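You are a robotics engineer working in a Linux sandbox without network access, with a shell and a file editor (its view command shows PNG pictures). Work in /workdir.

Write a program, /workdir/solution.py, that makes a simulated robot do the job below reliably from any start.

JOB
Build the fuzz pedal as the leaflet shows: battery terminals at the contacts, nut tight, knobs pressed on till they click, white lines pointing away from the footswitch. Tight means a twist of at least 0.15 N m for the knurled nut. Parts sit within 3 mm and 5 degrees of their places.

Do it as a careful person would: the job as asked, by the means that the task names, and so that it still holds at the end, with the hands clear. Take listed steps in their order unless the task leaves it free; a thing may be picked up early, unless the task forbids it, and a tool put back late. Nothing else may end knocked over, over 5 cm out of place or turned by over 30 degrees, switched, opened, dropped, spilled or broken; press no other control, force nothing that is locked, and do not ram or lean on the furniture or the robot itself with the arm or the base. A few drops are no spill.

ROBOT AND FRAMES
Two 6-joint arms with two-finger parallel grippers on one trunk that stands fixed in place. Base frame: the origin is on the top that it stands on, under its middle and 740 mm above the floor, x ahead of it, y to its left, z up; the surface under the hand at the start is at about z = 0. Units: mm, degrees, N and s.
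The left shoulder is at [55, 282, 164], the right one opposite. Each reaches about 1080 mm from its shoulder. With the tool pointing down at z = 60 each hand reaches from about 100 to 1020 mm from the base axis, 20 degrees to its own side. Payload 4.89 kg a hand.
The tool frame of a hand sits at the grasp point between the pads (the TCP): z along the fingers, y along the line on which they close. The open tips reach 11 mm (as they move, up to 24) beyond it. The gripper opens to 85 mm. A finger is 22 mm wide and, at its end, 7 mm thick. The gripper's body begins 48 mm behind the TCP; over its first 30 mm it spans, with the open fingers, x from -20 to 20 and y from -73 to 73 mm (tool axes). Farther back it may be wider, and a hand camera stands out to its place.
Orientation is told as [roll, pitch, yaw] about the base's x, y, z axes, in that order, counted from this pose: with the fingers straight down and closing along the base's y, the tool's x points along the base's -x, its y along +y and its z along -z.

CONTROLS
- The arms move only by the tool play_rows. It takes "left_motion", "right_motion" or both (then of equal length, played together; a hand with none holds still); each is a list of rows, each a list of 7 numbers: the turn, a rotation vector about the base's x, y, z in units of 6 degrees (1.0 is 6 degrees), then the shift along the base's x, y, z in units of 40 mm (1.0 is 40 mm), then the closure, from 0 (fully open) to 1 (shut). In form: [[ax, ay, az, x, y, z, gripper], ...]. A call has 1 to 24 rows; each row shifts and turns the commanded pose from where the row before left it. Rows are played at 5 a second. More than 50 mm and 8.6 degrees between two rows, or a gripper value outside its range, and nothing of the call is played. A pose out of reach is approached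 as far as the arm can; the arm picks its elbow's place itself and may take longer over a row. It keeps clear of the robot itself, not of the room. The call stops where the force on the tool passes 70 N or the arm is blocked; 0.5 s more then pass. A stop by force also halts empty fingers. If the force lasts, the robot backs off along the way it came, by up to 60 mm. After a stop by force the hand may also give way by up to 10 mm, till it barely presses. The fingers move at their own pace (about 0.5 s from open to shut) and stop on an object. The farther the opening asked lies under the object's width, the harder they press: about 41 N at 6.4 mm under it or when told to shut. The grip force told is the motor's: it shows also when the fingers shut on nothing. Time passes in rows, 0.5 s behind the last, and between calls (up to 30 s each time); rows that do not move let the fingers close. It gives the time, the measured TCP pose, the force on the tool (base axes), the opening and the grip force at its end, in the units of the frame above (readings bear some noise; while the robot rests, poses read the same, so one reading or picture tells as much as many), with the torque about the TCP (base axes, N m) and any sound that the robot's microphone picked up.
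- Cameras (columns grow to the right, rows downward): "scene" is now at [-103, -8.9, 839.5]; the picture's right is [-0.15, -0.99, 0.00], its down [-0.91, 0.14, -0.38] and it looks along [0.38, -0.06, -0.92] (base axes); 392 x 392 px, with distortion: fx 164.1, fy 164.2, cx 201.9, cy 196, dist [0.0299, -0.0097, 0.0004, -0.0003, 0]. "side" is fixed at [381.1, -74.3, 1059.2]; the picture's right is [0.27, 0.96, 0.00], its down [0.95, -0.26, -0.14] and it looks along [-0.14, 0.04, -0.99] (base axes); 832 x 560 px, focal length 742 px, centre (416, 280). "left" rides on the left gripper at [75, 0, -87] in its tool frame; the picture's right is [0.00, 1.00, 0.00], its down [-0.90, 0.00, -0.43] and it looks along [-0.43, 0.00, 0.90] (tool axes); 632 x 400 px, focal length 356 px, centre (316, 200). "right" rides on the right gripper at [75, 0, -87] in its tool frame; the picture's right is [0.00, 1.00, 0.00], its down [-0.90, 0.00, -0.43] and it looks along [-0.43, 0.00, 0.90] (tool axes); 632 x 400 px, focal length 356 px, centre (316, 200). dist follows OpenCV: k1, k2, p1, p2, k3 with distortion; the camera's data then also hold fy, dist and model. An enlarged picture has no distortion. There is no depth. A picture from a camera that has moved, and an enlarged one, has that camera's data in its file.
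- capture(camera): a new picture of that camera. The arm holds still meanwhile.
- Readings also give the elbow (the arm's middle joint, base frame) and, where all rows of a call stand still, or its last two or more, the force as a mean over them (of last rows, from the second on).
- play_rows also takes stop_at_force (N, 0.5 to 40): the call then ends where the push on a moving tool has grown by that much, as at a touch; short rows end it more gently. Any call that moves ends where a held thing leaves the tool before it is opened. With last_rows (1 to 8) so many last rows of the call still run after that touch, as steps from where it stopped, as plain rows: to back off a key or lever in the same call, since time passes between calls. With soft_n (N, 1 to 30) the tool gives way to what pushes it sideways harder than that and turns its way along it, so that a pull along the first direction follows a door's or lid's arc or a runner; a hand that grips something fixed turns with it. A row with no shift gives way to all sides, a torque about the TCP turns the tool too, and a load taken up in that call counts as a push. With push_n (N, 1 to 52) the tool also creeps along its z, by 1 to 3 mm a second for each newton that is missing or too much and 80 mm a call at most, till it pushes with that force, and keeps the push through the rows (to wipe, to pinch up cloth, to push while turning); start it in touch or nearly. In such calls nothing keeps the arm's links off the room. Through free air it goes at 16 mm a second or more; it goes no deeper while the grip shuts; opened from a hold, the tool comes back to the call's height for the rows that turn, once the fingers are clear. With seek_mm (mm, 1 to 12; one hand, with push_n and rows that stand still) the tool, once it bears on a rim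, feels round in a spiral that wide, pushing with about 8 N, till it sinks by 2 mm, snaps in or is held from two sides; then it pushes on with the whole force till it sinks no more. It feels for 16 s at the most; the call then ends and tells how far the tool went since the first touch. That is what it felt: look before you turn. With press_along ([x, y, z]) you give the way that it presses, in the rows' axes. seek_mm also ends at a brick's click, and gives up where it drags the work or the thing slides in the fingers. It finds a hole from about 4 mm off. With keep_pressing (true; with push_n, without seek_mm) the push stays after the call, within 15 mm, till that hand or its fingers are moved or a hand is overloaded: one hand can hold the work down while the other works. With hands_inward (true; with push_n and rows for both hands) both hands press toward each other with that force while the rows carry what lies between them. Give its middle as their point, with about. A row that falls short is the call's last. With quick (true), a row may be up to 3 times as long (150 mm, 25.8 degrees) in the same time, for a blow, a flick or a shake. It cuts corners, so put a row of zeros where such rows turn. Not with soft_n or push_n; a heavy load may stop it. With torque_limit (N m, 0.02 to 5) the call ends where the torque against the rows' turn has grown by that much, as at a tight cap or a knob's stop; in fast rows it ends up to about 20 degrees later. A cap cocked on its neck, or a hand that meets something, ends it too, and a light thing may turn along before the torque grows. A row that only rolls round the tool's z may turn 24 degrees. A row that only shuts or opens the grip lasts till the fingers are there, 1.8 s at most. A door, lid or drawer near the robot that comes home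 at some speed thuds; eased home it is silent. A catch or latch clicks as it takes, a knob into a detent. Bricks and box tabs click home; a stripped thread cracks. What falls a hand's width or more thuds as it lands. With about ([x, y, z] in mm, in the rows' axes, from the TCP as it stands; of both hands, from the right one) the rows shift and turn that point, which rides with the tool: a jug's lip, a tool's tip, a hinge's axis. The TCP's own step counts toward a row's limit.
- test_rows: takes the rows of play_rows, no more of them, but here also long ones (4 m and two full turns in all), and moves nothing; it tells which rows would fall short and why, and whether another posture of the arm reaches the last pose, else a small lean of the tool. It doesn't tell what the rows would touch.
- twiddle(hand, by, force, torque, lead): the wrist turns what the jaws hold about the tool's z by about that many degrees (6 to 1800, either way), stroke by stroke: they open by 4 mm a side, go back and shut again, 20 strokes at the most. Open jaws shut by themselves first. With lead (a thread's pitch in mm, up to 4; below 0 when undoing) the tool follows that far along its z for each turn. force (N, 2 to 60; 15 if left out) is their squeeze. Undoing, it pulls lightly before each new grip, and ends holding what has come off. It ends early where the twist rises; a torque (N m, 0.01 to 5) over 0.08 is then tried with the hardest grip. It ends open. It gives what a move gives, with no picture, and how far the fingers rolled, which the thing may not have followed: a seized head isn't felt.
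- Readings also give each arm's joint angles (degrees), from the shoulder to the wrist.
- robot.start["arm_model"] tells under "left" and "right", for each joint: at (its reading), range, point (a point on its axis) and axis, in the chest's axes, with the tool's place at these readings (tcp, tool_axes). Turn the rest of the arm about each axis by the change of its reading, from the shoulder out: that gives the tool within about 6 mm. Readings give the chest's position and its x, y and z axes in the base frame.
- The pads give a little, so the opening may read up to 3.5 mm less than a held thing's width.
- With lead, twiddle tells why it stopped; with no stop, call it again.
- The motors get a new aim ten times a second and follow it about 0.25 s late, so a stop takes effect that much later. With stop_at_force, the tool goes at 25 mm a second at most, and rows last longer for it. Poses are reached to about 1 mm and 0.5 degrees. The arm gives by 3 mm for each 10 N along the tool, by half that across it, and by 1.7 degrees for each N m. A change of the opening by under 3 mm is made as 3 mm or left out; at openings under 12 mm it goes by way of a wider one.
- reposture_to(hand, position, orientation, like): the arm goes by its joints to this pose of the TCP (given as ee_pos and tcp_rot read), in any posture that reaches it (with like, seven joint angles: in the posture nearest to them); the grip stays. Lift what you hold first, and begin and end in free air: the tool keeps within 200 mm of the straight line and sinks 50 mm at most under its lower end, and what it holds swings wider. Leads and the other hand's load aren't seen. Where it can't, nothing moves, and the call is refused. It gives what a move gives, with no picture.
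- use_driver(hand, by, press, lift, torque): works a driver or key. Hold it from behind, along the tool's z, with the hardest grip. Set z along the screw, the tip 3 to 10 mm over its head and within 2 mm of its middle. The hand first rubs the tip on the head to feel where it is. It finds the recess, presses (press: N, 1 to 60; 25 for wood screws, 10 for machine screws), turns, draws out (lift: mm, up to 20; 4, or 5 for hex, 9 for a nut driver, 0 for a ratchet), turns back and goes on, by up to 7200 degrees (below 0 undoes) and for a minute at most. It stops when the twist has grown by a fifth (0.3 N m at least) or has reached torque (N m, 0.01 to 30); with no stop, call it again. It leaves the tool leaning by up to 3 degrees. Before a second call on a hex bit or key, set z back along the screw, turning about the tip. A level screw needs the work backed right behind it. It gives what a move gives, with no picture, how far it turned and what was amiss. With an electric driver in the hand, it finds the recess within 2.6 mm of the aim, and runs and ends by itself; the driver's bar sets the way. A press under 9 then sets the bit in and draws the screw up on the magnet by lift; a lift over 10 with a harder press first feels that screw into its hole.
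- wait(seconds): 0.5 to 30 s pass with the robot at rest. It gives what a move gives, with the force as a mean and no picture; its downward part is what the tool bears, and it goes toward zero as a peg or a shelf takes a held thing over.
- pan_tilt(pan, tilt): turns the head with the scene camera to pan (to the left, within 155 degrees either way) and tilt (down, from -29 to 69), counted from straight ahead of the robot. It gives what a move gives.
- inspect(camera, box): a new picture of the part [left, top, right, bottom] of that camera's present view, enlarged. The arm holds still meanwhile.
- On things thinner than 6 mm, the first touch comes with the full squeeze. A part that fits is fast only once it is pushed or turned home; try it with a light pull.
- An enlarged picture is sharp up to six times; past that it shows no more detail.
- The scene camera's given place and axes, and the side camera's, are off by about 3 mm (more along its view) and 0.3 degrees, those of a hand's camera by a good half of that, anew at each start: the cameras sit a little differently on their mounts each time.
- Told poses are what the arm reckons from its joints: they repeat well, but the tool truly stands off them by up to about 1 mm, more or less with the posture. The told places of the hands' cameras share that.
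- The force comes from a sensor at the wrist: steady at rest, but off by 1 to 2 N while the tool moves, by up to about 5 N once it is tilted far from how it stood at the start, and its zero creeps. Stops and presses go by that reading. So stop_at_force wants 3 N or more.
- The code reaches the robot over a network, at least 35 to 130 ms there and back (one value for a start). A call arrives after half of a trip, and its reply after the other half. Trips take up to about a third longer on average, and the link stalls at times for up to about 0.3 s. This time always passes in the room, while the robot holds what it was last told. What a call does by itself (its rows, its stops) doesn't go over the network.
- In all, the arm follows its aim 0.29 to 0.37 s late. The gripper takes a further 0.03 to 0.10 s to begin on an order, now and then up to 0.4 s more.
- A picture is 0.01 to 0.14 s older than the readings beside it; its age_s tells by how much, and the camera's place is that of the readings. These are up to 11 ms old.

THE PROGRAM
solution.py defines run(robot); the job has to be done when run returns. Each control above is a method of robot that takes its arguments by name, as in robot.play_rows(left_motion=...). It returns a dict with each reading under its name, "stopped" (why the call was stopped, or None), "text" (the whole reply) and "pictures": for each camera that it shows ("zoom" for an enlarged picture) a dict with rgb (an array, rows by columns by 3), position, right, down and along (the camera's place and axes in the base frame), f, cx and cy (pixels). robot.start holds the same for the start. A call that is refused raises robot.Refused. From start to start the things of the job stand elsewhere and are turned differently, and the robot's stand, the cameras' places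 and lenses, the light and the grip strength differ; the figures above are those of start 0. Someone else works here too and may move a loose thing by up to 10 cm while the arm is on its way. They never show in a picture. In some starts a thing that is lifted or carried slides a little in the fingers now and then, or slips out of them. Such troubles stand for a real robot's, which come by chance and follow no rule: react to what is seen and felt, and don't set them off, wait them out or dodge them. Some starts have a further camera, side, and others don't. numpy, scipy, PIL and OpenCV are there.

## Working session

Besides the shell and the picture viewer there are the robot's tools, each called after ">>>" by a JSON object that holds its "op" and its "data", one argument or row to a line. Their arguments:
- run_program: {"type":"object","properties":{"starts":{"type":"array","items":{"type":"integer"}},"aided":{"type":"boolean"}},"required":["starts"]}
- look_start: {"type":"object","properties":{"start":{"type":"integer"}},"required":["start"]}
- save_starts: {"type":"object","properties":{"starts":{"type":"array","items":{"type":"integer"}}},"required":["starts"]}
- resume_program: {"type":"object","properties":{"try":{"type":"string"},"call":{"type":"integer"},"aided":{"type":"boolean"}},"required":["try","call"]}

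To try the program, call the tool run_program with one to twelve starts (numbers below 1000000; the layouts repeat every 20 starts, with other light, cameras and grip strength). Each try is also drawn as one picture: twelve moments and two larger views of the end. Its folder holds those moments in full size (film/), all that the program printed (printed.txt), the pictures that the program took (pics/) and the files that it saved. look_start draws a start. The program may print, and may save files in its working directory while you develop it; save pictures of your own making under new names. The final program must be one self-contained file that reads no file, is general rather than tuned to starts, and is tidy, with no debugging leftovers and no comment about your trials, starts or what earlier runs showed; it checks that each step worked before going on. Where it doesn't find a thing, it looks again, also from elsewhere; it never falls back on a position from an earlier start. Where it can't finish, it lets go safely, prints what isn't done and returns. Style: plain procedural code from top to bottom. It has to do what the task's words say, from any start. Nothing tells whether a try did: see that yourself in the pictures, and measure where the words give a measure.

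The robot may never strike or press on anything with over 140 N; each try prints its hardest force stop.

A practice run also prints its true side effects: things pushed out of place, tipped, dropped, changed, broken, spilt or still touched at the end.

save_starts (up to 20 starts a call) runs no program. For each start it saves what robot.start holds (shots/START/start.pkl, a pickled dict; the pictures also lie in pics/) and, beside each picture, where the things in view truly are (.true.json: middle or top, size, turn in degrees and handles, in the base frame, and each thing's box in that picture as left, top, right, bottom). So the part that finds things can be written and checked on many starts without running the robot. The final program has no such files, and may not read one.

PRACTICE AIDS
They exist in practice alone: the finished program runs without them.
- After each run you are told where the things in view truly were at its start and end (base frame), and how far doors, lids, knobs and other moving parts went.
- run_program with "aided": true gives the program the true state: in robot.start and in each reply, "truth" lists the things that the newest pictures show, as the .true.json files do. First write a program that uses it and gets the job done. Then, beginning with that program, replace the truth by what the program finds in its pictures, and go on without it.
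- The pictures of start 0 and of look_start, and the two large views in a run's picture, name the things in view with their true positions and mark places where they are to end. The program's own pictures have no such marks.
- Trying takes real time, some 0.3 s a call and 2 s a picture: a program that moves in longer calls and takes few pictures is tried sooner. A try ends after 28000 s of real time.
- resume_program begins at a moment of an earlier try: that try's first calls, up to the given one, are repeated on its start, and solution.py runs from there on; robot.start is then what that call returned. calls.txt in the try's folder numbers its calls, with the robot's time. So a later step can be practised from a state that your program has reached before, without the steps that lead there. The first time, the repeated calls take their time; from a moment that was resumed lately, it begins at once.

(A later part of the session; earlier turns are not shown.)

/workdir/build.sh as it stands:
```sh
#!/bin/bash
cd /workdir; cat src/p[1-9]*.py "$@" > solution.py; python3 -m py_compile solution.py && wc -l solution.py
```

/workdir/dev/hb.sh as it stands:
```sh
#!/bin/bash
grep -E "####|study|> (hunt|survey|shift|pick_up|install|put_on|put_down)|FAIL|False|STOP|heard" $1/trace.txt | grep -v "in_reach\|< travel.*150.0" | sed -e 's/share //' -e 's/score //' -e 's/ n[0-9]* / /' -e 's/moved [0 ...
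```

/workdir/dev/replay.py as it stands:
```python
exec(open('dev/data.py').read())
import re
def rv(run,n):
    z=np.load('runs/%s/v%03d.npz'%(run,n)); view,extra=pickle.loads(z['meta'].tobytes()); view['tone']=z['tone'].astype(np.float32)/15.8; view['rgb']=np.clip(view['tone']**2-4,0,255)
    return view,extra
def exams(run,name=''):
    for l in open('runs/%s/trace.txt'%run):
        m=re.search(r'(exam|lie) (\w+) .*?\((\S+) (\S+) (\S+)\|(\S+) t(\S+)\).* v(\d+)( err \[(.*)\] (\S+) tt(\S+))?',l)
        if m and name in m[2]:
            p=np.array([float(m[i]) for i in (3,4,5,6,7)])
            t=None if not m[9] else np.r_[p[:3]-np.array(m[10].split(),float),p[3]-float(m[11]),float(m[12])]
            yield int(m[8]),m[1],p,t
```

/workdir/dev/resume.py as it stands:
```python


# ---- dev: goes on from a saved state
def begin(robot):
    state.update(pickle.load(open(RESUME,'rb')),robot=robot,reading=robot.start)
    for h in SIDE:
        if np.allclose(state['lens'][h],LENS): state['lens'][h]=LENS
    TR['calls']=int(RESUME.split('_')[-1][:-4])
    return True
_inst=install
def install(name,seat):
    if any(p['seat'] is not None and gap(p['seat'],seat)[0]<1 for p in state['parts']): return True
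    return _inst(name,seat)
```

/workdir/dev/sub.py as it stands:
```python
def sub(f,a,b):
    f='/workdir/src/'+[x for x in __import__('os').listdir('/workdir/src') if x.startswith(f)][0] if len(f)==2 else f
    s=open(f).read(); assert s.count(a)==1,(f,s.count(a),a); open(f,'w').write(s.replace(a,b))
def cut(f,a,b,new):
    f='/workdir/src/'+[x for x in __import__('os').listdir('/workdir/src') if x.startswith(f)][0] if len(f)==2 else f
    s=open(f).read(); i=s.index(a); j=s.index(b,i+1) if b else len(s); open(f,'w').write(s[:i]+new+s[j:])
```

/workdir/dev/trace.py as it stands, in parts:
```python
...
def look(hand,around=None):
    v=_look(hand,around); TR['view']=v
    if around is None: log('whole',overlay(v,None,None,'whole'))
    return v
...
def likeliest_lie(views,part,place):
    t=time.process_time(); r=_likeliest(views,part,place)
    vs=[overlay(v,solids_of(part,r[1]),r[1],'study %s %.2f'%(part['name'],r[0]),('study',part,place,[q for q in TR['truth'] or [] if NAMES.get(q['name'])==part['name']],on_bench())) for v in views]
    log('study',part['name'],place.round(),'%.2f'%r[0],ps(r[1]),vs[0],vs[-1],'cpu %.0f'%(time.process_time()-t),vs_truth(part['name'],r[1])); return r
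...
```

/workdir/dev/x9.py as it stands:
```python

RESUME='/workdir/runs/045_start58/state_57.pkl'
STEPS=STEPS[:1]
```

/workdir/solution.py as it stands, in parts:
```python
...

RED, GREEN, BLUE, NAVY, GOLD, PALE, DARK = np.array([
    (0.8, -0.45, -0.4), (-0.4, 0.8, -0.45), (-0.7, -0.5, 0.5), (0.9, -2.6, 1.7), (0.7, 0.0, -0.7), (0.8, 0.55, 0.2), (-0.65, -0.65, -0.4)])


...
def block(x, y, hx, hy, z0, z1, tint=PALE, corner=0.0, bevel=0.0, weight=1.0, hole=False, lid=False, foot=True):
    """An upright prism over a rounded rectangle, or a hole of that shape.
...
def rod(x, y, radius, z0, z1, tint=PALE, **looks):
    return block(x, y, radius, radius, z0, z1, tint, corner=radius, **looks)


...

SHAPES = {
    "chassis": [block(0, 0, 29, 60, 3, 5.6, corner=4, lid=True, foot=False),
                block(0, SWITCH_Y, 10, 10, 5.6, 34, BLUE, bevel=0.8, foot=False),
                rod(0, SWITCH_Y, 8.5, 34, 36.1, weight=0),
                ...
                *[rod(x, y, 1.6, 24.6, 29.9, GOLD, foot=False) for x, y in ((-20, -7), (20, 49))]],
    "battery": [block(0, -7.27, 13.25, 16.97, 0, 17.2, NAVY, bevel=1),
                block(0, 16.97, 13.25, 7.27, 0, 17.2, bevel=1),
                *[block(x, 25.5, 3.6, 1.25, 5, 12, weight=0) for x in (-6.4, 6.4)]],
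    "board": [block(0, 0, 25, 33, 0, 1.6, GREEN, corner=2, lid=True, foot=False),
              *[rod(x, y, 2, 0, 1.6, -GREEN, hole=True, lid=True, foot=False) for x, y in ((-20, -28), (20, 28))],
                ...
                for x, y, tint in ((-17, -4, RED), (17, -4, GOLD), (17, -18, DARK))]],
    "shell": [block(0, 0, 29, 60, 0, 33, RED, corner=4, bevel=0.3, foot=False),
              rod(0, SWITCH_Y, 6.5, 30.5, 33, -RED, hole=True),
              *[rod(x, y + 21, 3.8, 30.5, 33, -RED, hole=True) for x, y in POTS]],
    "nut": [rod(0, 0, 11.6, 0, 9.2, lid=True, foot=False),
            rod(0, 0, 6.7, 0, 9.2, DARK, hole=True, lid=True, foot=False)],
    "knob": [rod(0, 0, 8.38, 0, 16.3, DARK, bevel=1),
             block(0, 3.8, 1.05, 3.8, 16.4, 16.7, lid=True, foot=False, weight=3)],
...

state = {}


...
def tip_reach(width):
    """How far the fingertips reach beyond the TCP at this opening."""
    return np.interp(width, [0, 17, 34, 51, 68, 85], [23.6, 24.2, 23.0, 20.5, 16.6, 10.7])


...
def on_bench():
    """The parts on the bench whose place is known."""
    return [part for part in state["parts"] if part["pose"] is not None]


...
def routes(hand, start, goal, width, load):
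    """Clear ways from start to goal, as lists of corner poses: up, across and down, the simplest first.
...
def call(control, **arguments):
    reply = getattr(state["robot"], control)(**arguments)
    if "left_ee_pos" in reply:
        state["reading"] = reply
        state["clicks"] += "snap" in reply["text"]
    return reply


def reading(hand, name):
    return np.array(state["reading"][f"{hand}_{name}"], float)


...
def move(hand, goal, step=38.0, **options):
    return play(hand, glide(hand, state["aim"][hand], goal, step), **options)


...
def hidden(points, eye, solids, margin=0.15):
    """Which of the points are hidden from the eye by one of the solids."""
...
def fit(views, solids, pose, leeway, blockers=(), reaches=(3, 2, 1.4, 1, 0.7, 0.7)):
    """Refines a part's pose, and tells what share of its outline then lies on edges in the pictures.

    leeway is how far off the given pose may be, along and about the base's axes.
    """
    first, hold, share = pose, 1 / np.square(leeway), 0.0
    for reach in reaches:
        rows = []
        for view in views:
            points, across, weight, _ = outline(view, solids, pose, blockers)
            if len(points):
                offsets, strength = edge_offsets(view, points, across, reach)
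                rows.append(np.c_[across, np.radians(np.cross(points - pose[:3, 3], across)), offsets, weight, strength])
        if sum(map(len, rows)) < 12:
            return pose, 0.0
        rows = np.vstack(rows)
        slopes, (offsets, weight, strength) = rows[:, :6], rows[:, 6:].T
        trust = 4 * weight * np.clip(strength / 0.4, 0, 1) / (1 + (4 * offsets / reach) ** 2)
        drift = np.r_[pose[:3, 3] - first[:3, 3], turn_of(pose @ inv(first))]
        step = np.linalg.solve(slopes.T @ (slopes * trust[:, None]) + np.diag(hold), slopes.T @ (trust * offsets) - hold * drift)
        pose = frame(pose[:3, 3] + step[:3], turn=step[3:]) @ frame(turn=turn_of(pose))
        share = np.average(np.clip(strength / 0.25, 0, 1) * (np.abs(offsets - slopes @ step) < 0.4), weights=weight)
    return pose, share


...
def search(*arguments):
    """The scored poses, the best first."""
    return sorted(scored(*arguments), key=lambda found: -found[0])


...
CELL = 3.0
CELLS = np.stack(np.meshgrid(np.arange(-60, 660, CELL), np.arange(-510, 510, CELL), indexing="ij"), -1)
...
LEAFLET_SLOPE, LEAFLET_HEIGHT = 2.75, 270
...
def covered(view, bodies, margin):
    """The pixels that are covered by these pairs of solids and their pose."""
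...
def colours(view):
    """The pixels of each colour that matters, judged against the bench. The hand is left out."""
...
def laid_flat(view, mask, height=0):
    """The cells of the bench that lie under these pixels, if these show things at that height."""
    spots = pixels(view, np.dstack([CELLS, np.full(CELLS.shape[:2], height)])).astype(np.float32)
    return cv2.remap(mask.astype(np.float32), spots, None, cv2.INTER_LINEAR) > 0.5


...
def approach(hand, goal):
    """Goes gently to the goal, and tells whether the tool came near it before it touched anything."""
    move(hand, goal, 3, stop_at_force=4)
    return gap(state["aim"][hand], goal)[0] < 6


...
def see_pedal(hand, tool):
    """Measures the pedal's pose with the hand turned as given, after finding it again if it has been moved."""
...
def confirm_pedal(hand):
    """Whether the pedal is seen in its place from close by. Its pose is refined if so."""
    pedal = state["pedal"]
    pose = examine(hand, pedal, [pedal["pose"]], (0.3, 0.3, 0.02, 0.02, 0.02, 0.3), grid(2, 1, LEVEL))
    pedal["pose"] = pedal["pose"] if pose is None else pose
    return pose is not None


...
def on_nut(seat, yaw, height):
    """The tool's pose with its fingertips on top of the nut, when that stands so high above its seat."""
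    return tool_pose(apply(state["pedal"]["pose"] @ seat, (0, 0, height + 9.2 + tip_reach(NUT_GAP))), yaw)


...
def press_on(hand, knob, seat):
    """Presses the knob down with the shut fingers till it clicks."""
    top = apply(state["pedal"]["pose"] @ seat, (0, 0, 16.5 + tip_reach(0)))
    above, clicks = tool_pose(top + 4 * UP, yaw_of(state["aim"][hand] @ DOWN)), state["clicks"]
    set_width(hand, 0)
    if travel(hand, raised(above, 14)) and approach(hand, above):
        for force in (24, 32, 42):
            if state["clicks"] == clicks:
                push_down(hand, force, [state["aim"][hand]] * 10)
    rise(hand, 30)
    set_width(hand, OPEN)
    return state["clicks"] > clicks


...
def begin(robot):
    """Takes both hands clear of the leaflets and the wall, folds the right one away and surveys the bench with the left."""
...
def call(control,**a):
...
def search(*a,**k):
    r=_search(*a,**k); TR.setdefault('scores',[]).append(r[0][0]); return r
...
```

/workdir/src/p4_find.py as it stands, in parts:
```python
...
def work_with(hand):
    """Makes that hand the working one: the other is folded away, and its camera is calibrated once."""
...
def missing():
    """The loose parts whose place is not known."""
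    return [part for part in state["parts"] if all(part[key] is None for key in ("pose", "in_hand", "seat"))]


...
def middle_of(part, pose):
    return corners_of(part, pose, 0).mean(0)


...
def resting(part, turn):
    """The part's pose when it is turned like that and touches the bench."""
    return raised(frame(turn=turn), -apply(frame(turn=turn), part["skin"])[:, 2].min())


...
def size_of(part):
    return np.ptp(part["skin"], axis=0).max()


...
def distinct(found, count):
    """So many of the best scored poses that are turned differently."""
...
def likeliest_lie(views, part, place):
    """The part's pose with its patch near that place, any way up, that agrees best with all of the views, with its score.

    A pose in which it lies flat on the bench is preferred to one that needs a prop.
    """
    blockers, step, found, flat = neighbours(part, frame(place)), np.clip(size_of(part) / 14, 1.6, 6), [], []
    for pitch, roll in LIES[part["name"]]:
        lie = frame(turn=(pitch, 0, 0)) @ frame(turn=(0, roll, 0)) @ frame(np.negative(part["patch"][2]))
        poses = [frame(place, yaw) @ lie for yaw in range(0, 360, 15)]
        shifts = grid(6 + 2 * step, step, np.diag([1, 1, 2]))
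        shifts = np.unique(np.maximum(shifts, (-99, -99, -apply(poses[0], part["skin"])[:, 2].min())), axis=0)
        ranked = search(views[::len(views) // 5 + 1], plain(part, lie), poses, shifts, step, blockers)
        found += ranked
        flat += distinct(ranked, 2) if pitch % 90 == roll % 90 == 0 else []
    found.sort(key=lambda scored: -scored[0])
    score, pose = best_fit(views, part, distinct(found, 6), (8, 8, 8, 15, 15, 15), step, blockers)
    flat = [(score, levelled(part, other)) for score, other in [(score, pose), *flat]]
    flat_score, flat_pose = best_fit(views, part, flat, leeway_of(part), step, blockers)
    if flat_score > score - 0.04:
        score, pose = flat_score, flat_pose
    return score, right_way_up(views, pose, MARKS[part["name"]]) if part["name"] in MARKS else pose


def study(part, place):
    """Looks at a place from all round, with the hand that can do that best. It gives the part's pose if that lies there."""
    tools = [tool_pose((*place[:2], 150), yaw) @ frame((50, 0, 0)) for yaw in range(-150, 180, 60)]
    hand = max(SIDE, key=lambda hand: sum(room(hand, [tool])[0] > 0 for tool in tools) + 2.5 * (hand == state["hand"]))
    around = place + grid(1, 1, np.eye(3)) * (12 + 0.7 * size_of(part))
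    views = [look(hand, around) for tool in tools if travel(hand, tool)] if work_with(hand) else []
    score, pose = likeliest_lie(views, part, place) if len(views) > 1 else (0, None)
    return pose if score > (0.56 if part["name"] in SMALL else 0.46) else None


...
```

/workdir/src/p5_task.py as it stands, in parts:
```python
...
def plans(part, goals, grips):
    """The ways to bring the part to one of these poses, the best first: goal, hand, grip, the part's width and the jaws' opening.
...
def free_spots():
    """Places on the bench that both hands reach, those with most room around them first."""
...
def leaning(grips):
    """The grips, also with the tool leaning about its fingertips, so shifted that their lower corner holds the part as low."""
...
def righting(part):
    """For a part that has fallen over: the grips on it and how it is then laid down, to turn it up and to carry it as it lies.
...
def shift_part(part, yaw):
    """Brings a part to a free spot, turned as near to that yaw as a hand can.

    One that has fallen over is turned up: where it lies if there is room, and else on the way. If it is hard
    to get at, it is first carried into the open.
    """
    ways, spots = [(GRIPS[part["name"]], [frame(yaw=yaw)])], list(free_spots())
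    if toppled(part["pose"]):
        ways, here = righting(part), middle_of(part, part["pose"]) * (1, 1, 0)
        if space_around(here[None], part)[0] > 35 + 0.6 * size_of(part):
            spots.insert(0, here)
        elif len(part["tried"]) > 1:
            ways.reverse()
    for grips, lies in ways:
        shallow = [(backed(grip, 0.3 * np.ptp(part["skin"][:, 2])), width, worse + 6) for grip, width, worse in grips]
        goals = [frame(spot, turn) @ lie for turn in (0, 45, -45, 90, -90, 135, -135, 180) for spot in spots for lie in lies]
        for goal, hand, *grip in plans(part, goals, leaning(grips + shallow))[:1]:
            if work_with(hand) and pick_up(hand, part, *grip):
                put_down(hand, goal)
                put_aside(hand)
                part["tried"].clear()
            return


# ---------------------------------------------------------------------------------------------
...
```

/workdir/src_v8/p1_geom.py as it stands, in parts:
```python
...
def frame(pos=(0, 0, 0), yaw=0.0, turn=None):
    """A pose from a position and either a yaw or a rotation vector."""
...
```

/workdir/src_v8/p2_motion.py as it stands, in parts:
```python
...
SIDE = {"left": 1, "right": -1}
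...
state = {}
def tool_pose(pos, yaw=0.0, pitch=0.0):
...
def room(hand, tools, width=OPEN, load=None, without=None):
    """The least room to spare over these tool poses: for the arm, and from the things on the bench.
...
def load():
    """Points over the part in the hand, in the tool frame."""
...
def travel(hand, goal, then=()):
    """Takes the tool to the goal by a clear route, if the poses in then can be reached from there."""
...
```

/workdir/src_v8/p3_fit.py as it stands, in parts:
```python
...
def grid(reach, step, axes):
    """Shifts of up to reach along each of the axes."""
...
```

View /workdir/pics/m1.png

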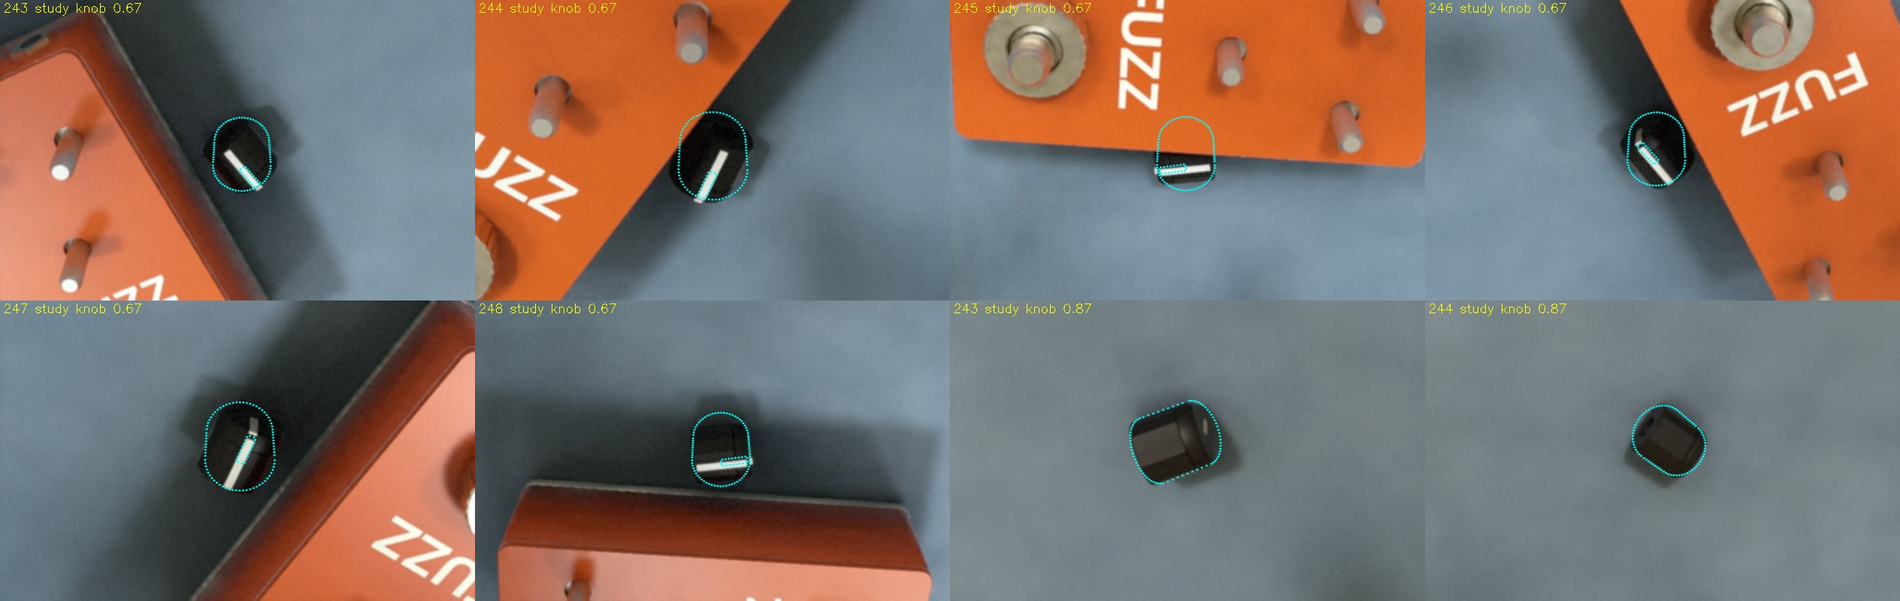

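```bash
cd /workdir; python3 - <<'E'
exec(open('dev/sub.py').read())
sub('p4',"flat += distinct(ranked, 2) if","flat += distinct(ranked, 4) if")
cut('p4','def study','    score, pose = likeliest_lie(views, part, place) if','''def study(part, place):
    """Looks at a place from all round, with the hand that can do that best. It gives the part's pose if that lies there."""
    circle = [tool_pose((*place[:2], 150), yaw) @ frame((50, 0, 0)) for yaw in range(-150, 180, 30)]
    tools = {hand: [tool for tool in circle if room(hand, [tool])[0] > 0] for hand in SIDE}
    hand = max(SIDE, key=lambda hand: min(len(tools[hand]), 6) + 0.5 * (hand == state["hand"]))
    around = place + grid(1, 1, np.eye(3)) * (12 + 0.7 * size_of(part))
    views = [look(hand, around) for tool in tools[hand][::len(tools[hand]) // 8 + 1] if travel(hand, tool)] if work_with(hand) else []
''')
sub('p5','''                part["tried"].clear()
            return
''','''                part["tried"].clear()
            return
    part["pose"] = None
''')
sub('p5','''    One that has fallen over is turned up: where it lies if there is room, and else on the way. If it is hard
    to get at, it is first carried into the open.
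''','''    One that has fallen over is turned up: where it lies if there is room, and else on the way. If it is hard
    to get at, it is first carried into the open. If no grip suits it, it is to be looked at anew.
''')
E
grep -n "def study" -A14 dev/trace.py; python3 dev/restudy2.py "name=='knob' and s>0.86 and s<0.88" 050_start27; echo "RESUME='/workdir/runs/050_start27/state_975.pkl'" > dev/x9.py; ./build.sh dev/trace.py dev/resume.py dev/x9.py
```

```text
1 cpu 5
050_start27 v243 knob score 0.87>0.86 tilterr 37>0 poserr 0.8>0.9 tt90
1721 solution.py
```

>>> {"op": "resume_program", "data": {
  "try": "050_start27",
  "call": 975,
  "aided": true
}}

```text
start 27: the program ran to its end; ended at 1961 s after 469 calls; force stops 0; side effects: none; picture: runs/051_start27/film.png
truly, at the start (base frame, mm): pedal chassis middle [393.0, -126.0, 29.0], turned -78.0 degrees; block battery middle [201.0, 165.0, 9.0], turned -49.0 degrees; circuit board middle [421.0, 210.0, 15.0], turned 64.0 degrees; pedal shell middle [242.0, -63.0, 16.0], turned 100.0 degrees; knurled nut middle [340.0, -23.0, 5.0], turned 92.0 degrees; pointer knob middle [151.0, -294.0, 8.0], turned -23.0 degrees; pointer knob middle [266.0, -223.0, 8.0], turned -3.0 degrees; pointer knob middle [373.0, -254.0, 8.0], turned 132.0 degrees; pedal leaflet middle [596.0, -15.0, 133.0], turned -94.0 degrees; board rest middle [303.0, 45.0, 8.0], turned -90.0 degrees; pickup cover middle [378.0, 370.0, 10.0], turned -87.0 degrees; steel pole middle [293.0, 310.0, 17.0], turned -90.0 degrees; steel pole middle [293.0, 340.0, 17.0], turned -90.0 degrees; steel pole middle [253.0, 310.0, 17.0], turned -90.0 degrees; steel pole middle [293.0, 370.0, 17.0], turned -90.0 degrees; steel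 pole middle [253.0, 340.0, 17.0], turned -90.0 degrees
truly, at the end (base frame, mm): pedal chassis middle [394.0, -125.0, 29.0], turned -81.0 degrees; block battery middle [414.0, -122.0, 15.0], turned -81.0 degrees; circuit board middle [414.0, -121.0, 40.0], turned -81.0 degrees; pedal shell middle [394.0, -124.0, 22.0], turned -81.0 degrees; knurled nut middle [356.0, -131.0, 43.0], turned 76.0 degrees; pointer knob middle [433.0, -133.0, 50.0], turned -82.0 degrees; pointer knob middle [429.0, -104.0, 50.0], turned -80.0 degrees; pointer knob middle [401.0, -123.0, 50.0], turned -81.0 degrees; board rest middle [297.0, 61.0, 8.0], turned -78.0 degrees; pedal leaflet middle [596.0, -15.0, 133.0], turned -94.0 degrees
The pedal is built.
nut past placed 1
calls 1444 clock 1961 cpu 58 real 422
```

```bash
cd /workdir; cp -r src src_v9; cat > dev/x108.py <<'E'
exec(open('dev/replay.py').read())
np.set_printoptions(precision=1,suppress=True,linewidth=170)
s=pickle.load(open('runs/047_start108/state_546.pkl','rb'))
state.update(s); state['pedal']=[p for p in state['parts'] if p['name']=='chassis'][0]
part=missing()[0]; print(part['name'],part['left_at'])
for xy in ((53,-24),(40,42),(58,0),(75,-20),(10,-57)):
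  circle=[tool_pose((*xy,150), yaw) @ frame((50, 0, 0)) for yaw in range(-150, 180, 30)]
  print(xy,{h:sum(room(h,[t])[0]>0 for t in circle) for h in SIDE},end=' ')
  for yaw in range(0,180,30):
    lie=frame(yaw=yaw)@resting(part,(90,0,0)); part['pose']=frame((np.r_[xy,0]-middle_of(part,lie))*(1,1,0))@lie
    out=[]
    for grips,lies in righting(part):
        goals=[frame(spot,turn)@lie for turn in (0,90,-90,180) for spot in free_spots()[:2] for lie in lies]
        pl=plans(part,goals,leaning(grips)); out.append(len(pl))
    print(out,end=' ')
  print()
E
python3 dev/x108.py; grep -n "hunt" runs/047_start108/trace.txt | head; dev/hb.sh runs/047_start108 | grep -B6 -m1 "hunt knob" | cut -c1-150
```

```text
knob [ 168.7 -101.5]
(53, -24) {'left': np.int64(4), 'right': np.int64(1)} [0, 0] [0, 0] [0, 0] [0, 0] [0, 0] [0, 0] 
(40, 42) {'left': np.int64(5), 'right': np.int64(3)} [0, 0] [0, 0] [0, 0] [0, 0] [0, 0] [0, 0] 
(58, 0) {'left': np.int64(5), 'right': np.int64(2)} [0, 0] [0, 0] [0, 0] [0, 0] [0, 0] [0, 0] 
(75, -20) {'left': np.int64(4), 'right': np.int64(1)} [0, 4] [0, 0] [6, 6] [4, 4] [0, 0] [0, 6] 
(10, -57) {'left': np.int64(0), 'right': np.int64(0)} [0, 0] [0, 0] [0, 0] [0, 0] [0, 0] [0, 0] 
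82:136  > hunt shell [6] t=152
205:387  > hunt knob [6] t=503
244:546  > hunt knob [6] t=732
292:695  > hunt knob [6] t=950
326:856  > hunt knob [14] t=1176
372 > pick_up left knob (0.0 0.0 30.2|165.0 t0.0) 17 37 t=485
383 > put_on left (-15.0 38.0 41.3|0.0 t0.0) t=498
385 . l 17 (168.7 -101.5 116.7|-67.4 t0.4) F [-0.3, -0.2, -0.6] Tz 0.01 w 0.0 24.3 STOP row 9 (left hand): the held thing left the tool
385 < travel left (257.8 -89.6 135.0|-138.4 t0.1) = False
385 < see_pedal left (217.7 -81.2 71.7|-138.4 t0.1) = False
385 < put_on = False
387 > hunt knob [6] t=503
```

```bash
cd /workdir; cat runs/04[789]_*/trace.txt runs/050_*/trace.txt | grep -o "heard: .*" | sort | uniq -c | sort -rn | head; grep -h "< twist_hard" runs/04[89]_*/trace.txt | head -3; for f in runs/04[89]_*/trace.txt; do echo -n "$(basename $(dirname $f)) "; awk '/> tighten/{f=1} /< tighten|> sits/{f=0} f' $f | grep -E "^[0-9]+ +\. [lr] (4|12) " | grep -v "push=\|stop=" | sed -E 's/.*F \[[^,]*, [^,]*, ([^]]*)\] Tz ([^ ]*) .*/\1 \2/' | awk '$1>35{printf "%.2f ", $2-0.003*$1}'; echo; done | cut -c1-150
```

```text
    128 heard: snap
     21 heard: thud
252   < twist_hard = [0.28 0.23 0.27 0.3 ]
260   < twist_hard = [0.28 0.25 0.25]
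247   < twist_hard = [0.3  0.22 0.26 0.24]
048_start101 0.28 0.23 0.27 0.30 0.28 0.25 0.25 
048_start117 0.30 0.22 0.26 0.24 0.21 0.23 0.21 0.27 
048_start120 0.26 0.30 0.25 0.32 0.31 0.28 0.28 0.25 
048_start122 0.25 0.28 0.25 0.25 0.23 0.26 0.25 
048_start123 0.25 0.31 0.28 0.29 0.24 0.29 0.32 0.26 
048_start129 0.28 0.24 0.21 0.23 0.29 0.31 0.27 0.23 
048_start130 0.28 0.26 0.28 0.28 0.26 0.27 0.24 0.24 
048_start131 0.33 0.30 0.03 0.30 0.29 0.25 0.25 0.27 
048_start132 0.25 0.24 0.28 0.24 0.26 0.25 0.25 0.23 
048_start133 0.30 0.26 0.16 0.29 0.23 0.26 0.27 0.20 
048_start134 0.26 0.30 0.23 0.25 0.29 0.21 0.22 0.26 
048_start138 0.25 0.28 0.27 0.26 0.25 0.10 0.13 0.24 
049_start141 0.32 0.30 0.29 0.29 0.34 0.27 0.24 0.33 
049_start144 0.07 0.21 0.22 0.23 0.21 0.22 0.20 0.25 
049_start145 0.31 0.29 0.09 0.27 0.29 
049_start146 0.28 0.26 0.26 0.22 0.24 0.23 0.23 0.20 
049_start147 0.25 0.24 0.24 0.32 0.27 0.24 0.30 
049_start148 0.28 0.24 0.30 0.28 0.22 0.22 
049_start155 0.21 0.24 0.24 0.11 0.28 0.25 0.23 0.27 
049_start156 0.15 0.19 0.24 0.28 0.28 0.26 
049_start157 0.28 0.25 0.25 0.26 0.28 0.25 0.25 
049_start159 0.20 0.23 0.31 0.31 0.30 0.28 0.29 0.33 
049_start160 0.17 0.26 0.27 0.27 0.27 
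049_start169 0.26 0.26 0.26 0.26 0.27 
```

```bash
cd /workdir; ./build.sh; python3 - <<'E'
import ast,collections,re
src=open('solution.py').read(); t=ast.parse(src)
loads=collections.Counter(n.id for n in ast.walk(t) if isinstance(n,ast.Name) and isinstance(n.ctx,ast.Load))
for n in t.body:
    names=[]
    if isinstance(n,ast.FunctionDef): names=[n.name]
    elif isinstance(n,ast.Assign): names=[x.id for tg in n.targets for x in ast.walk(tg) if isinstance(x,ast.Name)]
    elif isinstance(n,(ast.Import,ast.ImportFrom)): names=[a.asname or a.name for a in n.names]
    for x in names:
        if not loads[x]: print('unused top',x)
for f in ast.walk(t):
    if isinstance(f,ast.FunctionDef):
        l={n.id for n in ast.walk(f) if isinstance(n,ast.Name) and isinstance(n.ctx,ast.Load)}
        s={n.id for n in ast.walk(f) if isinstance(n,ast.Name) and isinstance(n.ctx,ast.Store)}|{a.arg for a in f.args.args}
        if s-l-{'_'}: print(f.name,s-l-{'_'})
print('long',[(i+1,len(l)) for i,l in enumerate(src.split('\n')) if len(l)>130])
print(collections.Counter(re.findall(r'state\["(\w+)"\]',src)))
print(collections.Counter(re.findall(r'(?:part|piece|p|pedal)\["(\w+)"\]',src)))
print([l for l in src.split('\n') if re.search(r'\b(start|trial|run|debug|test)s?\b',l) and ('#' in l or '"""' in l)])
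E
```

```text
1619 solution.py
press_on {'knob'}
long [(22, 139), (404, 135), (465, 133), (543, 134), (693, 131), (782, 132), (791, 131), (796, 131), (996, 134), (1457, 131)]
Counter({'aim': 32, 'hand': 18, 'held': 18, 'pedal': 14, 'leaflets': 4, 'clicks': 4, 'parts': 3, 'reading': 3, 'width': 3, 'lens': 3, 'clutter': 2, 'optics': 2, 'robot': 1})
Counter({'pose': 46, 'name': 30, 'skin': 11, 'in_hand': 11, 'solids': 8, 'left_at': 8, 'patch': 7, 'tried': 5, 'seat': 4})
['    """Clear ways from start to goal, as lists of corner poses: up, across and down, the simplest first.']
```

```bash
cd /workdir; for n in 22 404 465 543 693 782 791 796 996 1457; do sed -n ${n}p solution.py; done
```

```text
    (0.8, -0.45, -0.4), (-0.4, 0.8, -0.45), (-0.7, -0.5, 0.5), (0.9, -2.6, 1.7), (0.7, 0.0, -0.7), (0.8, 0.55, 0.2), (-0.65, -0.65, -0.4)])
    for tried, corners in enumerate(routes(hand, state["aim"][hand], goal, max(state["width"][hand], reading(hand, "width")), load())):
        picture = call("inspect", camera=hand, box=[int(round(v)) for v in (*(middle - half), *(middle + half))])["pictures"]["zoom"]
            rows.append(np.c_[points, across, np.tile([s["weight"], *s["tint"]], (len(points), 1))][~hidden(points, own_eye, others)])
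    (350, -340, 0), (260, -250, 35), (350, -110, 0), (220, -90, 35), (220, 110, 35), (350, 110, 0), (350, 300, 0), (280, 260, 35))]
    return np.any([norm(places - (x, y), axis=-1) < radius for x, y, radius in ((60, 420, 85), (60, -420, 85), (0, 0, 60))], axis=0)
        bare |= laid_flat(view, masks["any"] & (masks["bench"] | covered(view, [(p["solids"], p["pose"]) for p in on_bench()], 3)))
    tops = np.dstack([CELLS, np.minimum(np.cumsum(tall, axis=0) * CELL * LEAFLET_SLOPE, LEAFLET_HEIGHT)])[::2, ::2][tall[::2, ::2]]
    views = [look(hand, around) for tool in tools[hand][::len(tools[hand]) // 8 + 1] if travel(hand, tool)] if work_with(hand) else []
        if see_pedal(hand, on_nut(seat, yaw, height)) and travel(hand, on_nut(seat, yaw, 22)) and (confirm_pedal(hand) or attempt):
```

```bash
cd /workdir; python3 - <<'E'
exec(open('dev/sub.py').read())
sub('p1','''RED, GREEN, BLUE, NAVY, GOLD, PALE, DARK = np.array([
    (0.8, -0.45, -0.4), (-0.4, 0.8, -0.45), (-0.7, -0.5, 0.5), (0.9, -2.6, 1.7), (0.7, 0.0, -0.7), (0.8, 0.55, 0.2), (-0.65, -0.65, -0.4)])
''','''# How each colour stands out from its surroundings, in red, green and blue.
RED, GREEN, BLUE, NAVY = np.array([(0.8, -0.45, -0.4), (-0.4, 0.8, -0.45), (-0.7, -0.5, 0.5), (0.9, -2.6, 1.7)])
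GOLD, PALE, DARK = np.array([(0.7, 0.0, -0.7), (0.8, 0.55, 0.2), (-0.65, -0.65, -0.4)])
''')
sub('p1','''SHAPES = {
    "chassis": [block(0, 0, 29, 60, 3, 5.6,''','''SHAPES = {
    # The base plate, the footswitch, the battery's cradle and the board's posts.
    "chassis": [block(0, 0, 29, 60, 3, 5.6,''')
sub('p1','''    "battery": [block(0, -7.27''','''    # The dark body, the cream end and the terminals.
    "battery": [block(0, -7.27''')
sub('p1','''    "board": [block(0, 0, 25, 33''','''    # The plate with its two holes, the pots with their shafts, and three components.
    "board": [block(0, 0, 25, 33''')
sub('p1','''    "shell": [block(0, 0, 29, 60, 0, 33''','''    # The box with its holes for the footswitch and the shafts.
    "shell": [block(0, 0, 29, 60, 0, 33''')
sub('p1','''    "nut": [rod(0, 0, 11.6''','''    # The ring and its bore.
    "nut": [rod(0, 0, 11.6''')
sub('p1','''    "knob": [rod(0, 0, 8.38''','''    # The body and its white line.
    "knob": [rod(0, 0, 8.38''')
sub('p2','''    for tried, corners in enumerate(routes(hand, state["aim"][hand], goal, max(state["width"][hand], reading(hand, "width")), load())):
''','''    width = max(state["width"][hand], reading(hand, "width"))
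    for tried, corners in enumerate(routes(hand, state["aim"][hand], goal, width, load())):
''')
sub('p2','''state = {}
''','''# What is known of the robot and the bench; begin() fills it.
state = {}
''')
sub('p3','''        picture = call("inspect", camera=hand, box=[int(round(v)) for v in (*(middle - half), *(middle + half))])["pictures"]["zoom"]
''','''        box = [int(round(v)) for v in (*(middle - half), *(middle + half))]
        picture = call("inspect", camera=hand, box=box)["pictures"]["zoom"]
''')
sub('p3','''            rows.append(np.c_[points, across, np.tile([s["weight"], *s["tint"]], (len(points), 1))][~hidden(points, own_eye, others)])
''','''            looks = np.tile([s["weight"], *s["tint"]], (len(points), 1))
            rows.append(np.c_[points, across, looks][~hidden(points, own_eye, others)])
''')
sub('p4','''    (350, -340, 0), (260, -250, 35), (350, -110, 0), (220, -90, 35), (220, 110, 35), (350, 110, 0), (350, 300, 0), (280, 260, 35))]
''','''    (350, -340, 0), (260, -250, 35), (350, -110, 0), (220, -90, 35),
    (220, 110, 35), (350, 110, 0), (350, 300, 0), (280, 260, 35))]
''')
sub('p4','''    return np.any([norm(places - (x, y), axis=-1) < radius for x, y, radius in ((60, 420, 85), (60, -420, 85), (0, 0, 60))], axis=0)
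''','''    feet = (60, 420, 85), (60, -420, 85), (0, 0, 60)
    return np.any([norm(places - (x, y), axis=-1) < radius for x, y, radius in feet], axis=0)
''')
sub('p4','''    for view in views:
        masks = colours(view)
        seen |= laid_flat(view, masks["any"])
        bare |= laid_flat(view, masks["any"] & (masks["bench"] | covered(view, [(p["solids"], p["pose"]) for p in on_bench()], 3)))
''','''    for view in views:
        masks, taken = colours(view), covered(view, [(p["solids"], p["pose"]) for p in on_bench()], 3)
        seen |= laid_flat(view, masks["any"])
        bare |= laid_flat(view, masks["any"] & (masks["bench"] | taken))
''')
sub('p4','''    tops = np.dstack([CELLS, np.minimum(np.cumsum(tall, axis=0) * CELL * LEAFLET_SLOPE, LEAFLET_HEIGHT)])[::2, ::2][tall[::2, ::2]]
''','''    heights = np.minimum(np.cumsum(tall, axis=0) * CELL * LEAFLET_SLOPE, LEAFLET_HEIGHT)
    tops = np.dstack([CELLS, heights])[::2, ::2][tall[::2, ::2]]
''')
sub('p4','''    around = place + grid(1, 1, np.eye(3)) * (12 + 0.7 * size_of(part))
    views = [look(hand, around) for tool in tools[hand][::len(tools[hand]) // 8 + 1] if travel(hand, tool)] if work_with(hand) else []
''','''    if not work_with(hand):
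        return None
    around = place + grid(1, 1, np.eye(3)) * (12 + 0.7 * size_of(part))
    views = [look(hand, around) for tool in tools[hand][::len(tools[hand]) // 8 + 1] if travel(hand, tool)]
''')
sub('p5','''        if see_pedal(hand, on_nut(seat, yaw, height)) and travel(hand, on_nut(seat, yaw, 22)) and (confirm_pedal(hand) or attempt):
            if move(hand, on_nut(seat, yaw, 18)) and approach(hand, on_nut(seat, yaw, height + 3)):
                return True
''','''        if (see_pedal(hand, on_nut(seat, yaw, height)) and travel(hand, on_nut(seat, yaw, 22))
                and (confirm_pedal(hand) or attempt > 0)
                and move(hand, on_nut(seat, yaw, 18)) and approach(hand, on_nut(seat, yaw, height + 3))):
            return True
''')
sub('p5','(0, 0, 16.5 + tip_reach(0))','(0, 0, knob["skin"][:, 2].max() + tip_reach(0))')
E
./build.sh; awk 'length>130' solution.py; grep -n "open(\|pickle\|truth\|print(" solution.py; md5sum solution.py; rm -rf src_v9; cp -r src src_v9; cp solution.py dev/final_v9.py
```

```text
1636 solution.py
1634:        print("The robot refused a call:", refusal)
1636:    print("Not done: " + ", ".join(name for name, _ in left_to_do) + "." if left_to_do else "The pedal is built.")
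3be3d5aeb532cfbffa30fb3e787cfa67  solution.py
```

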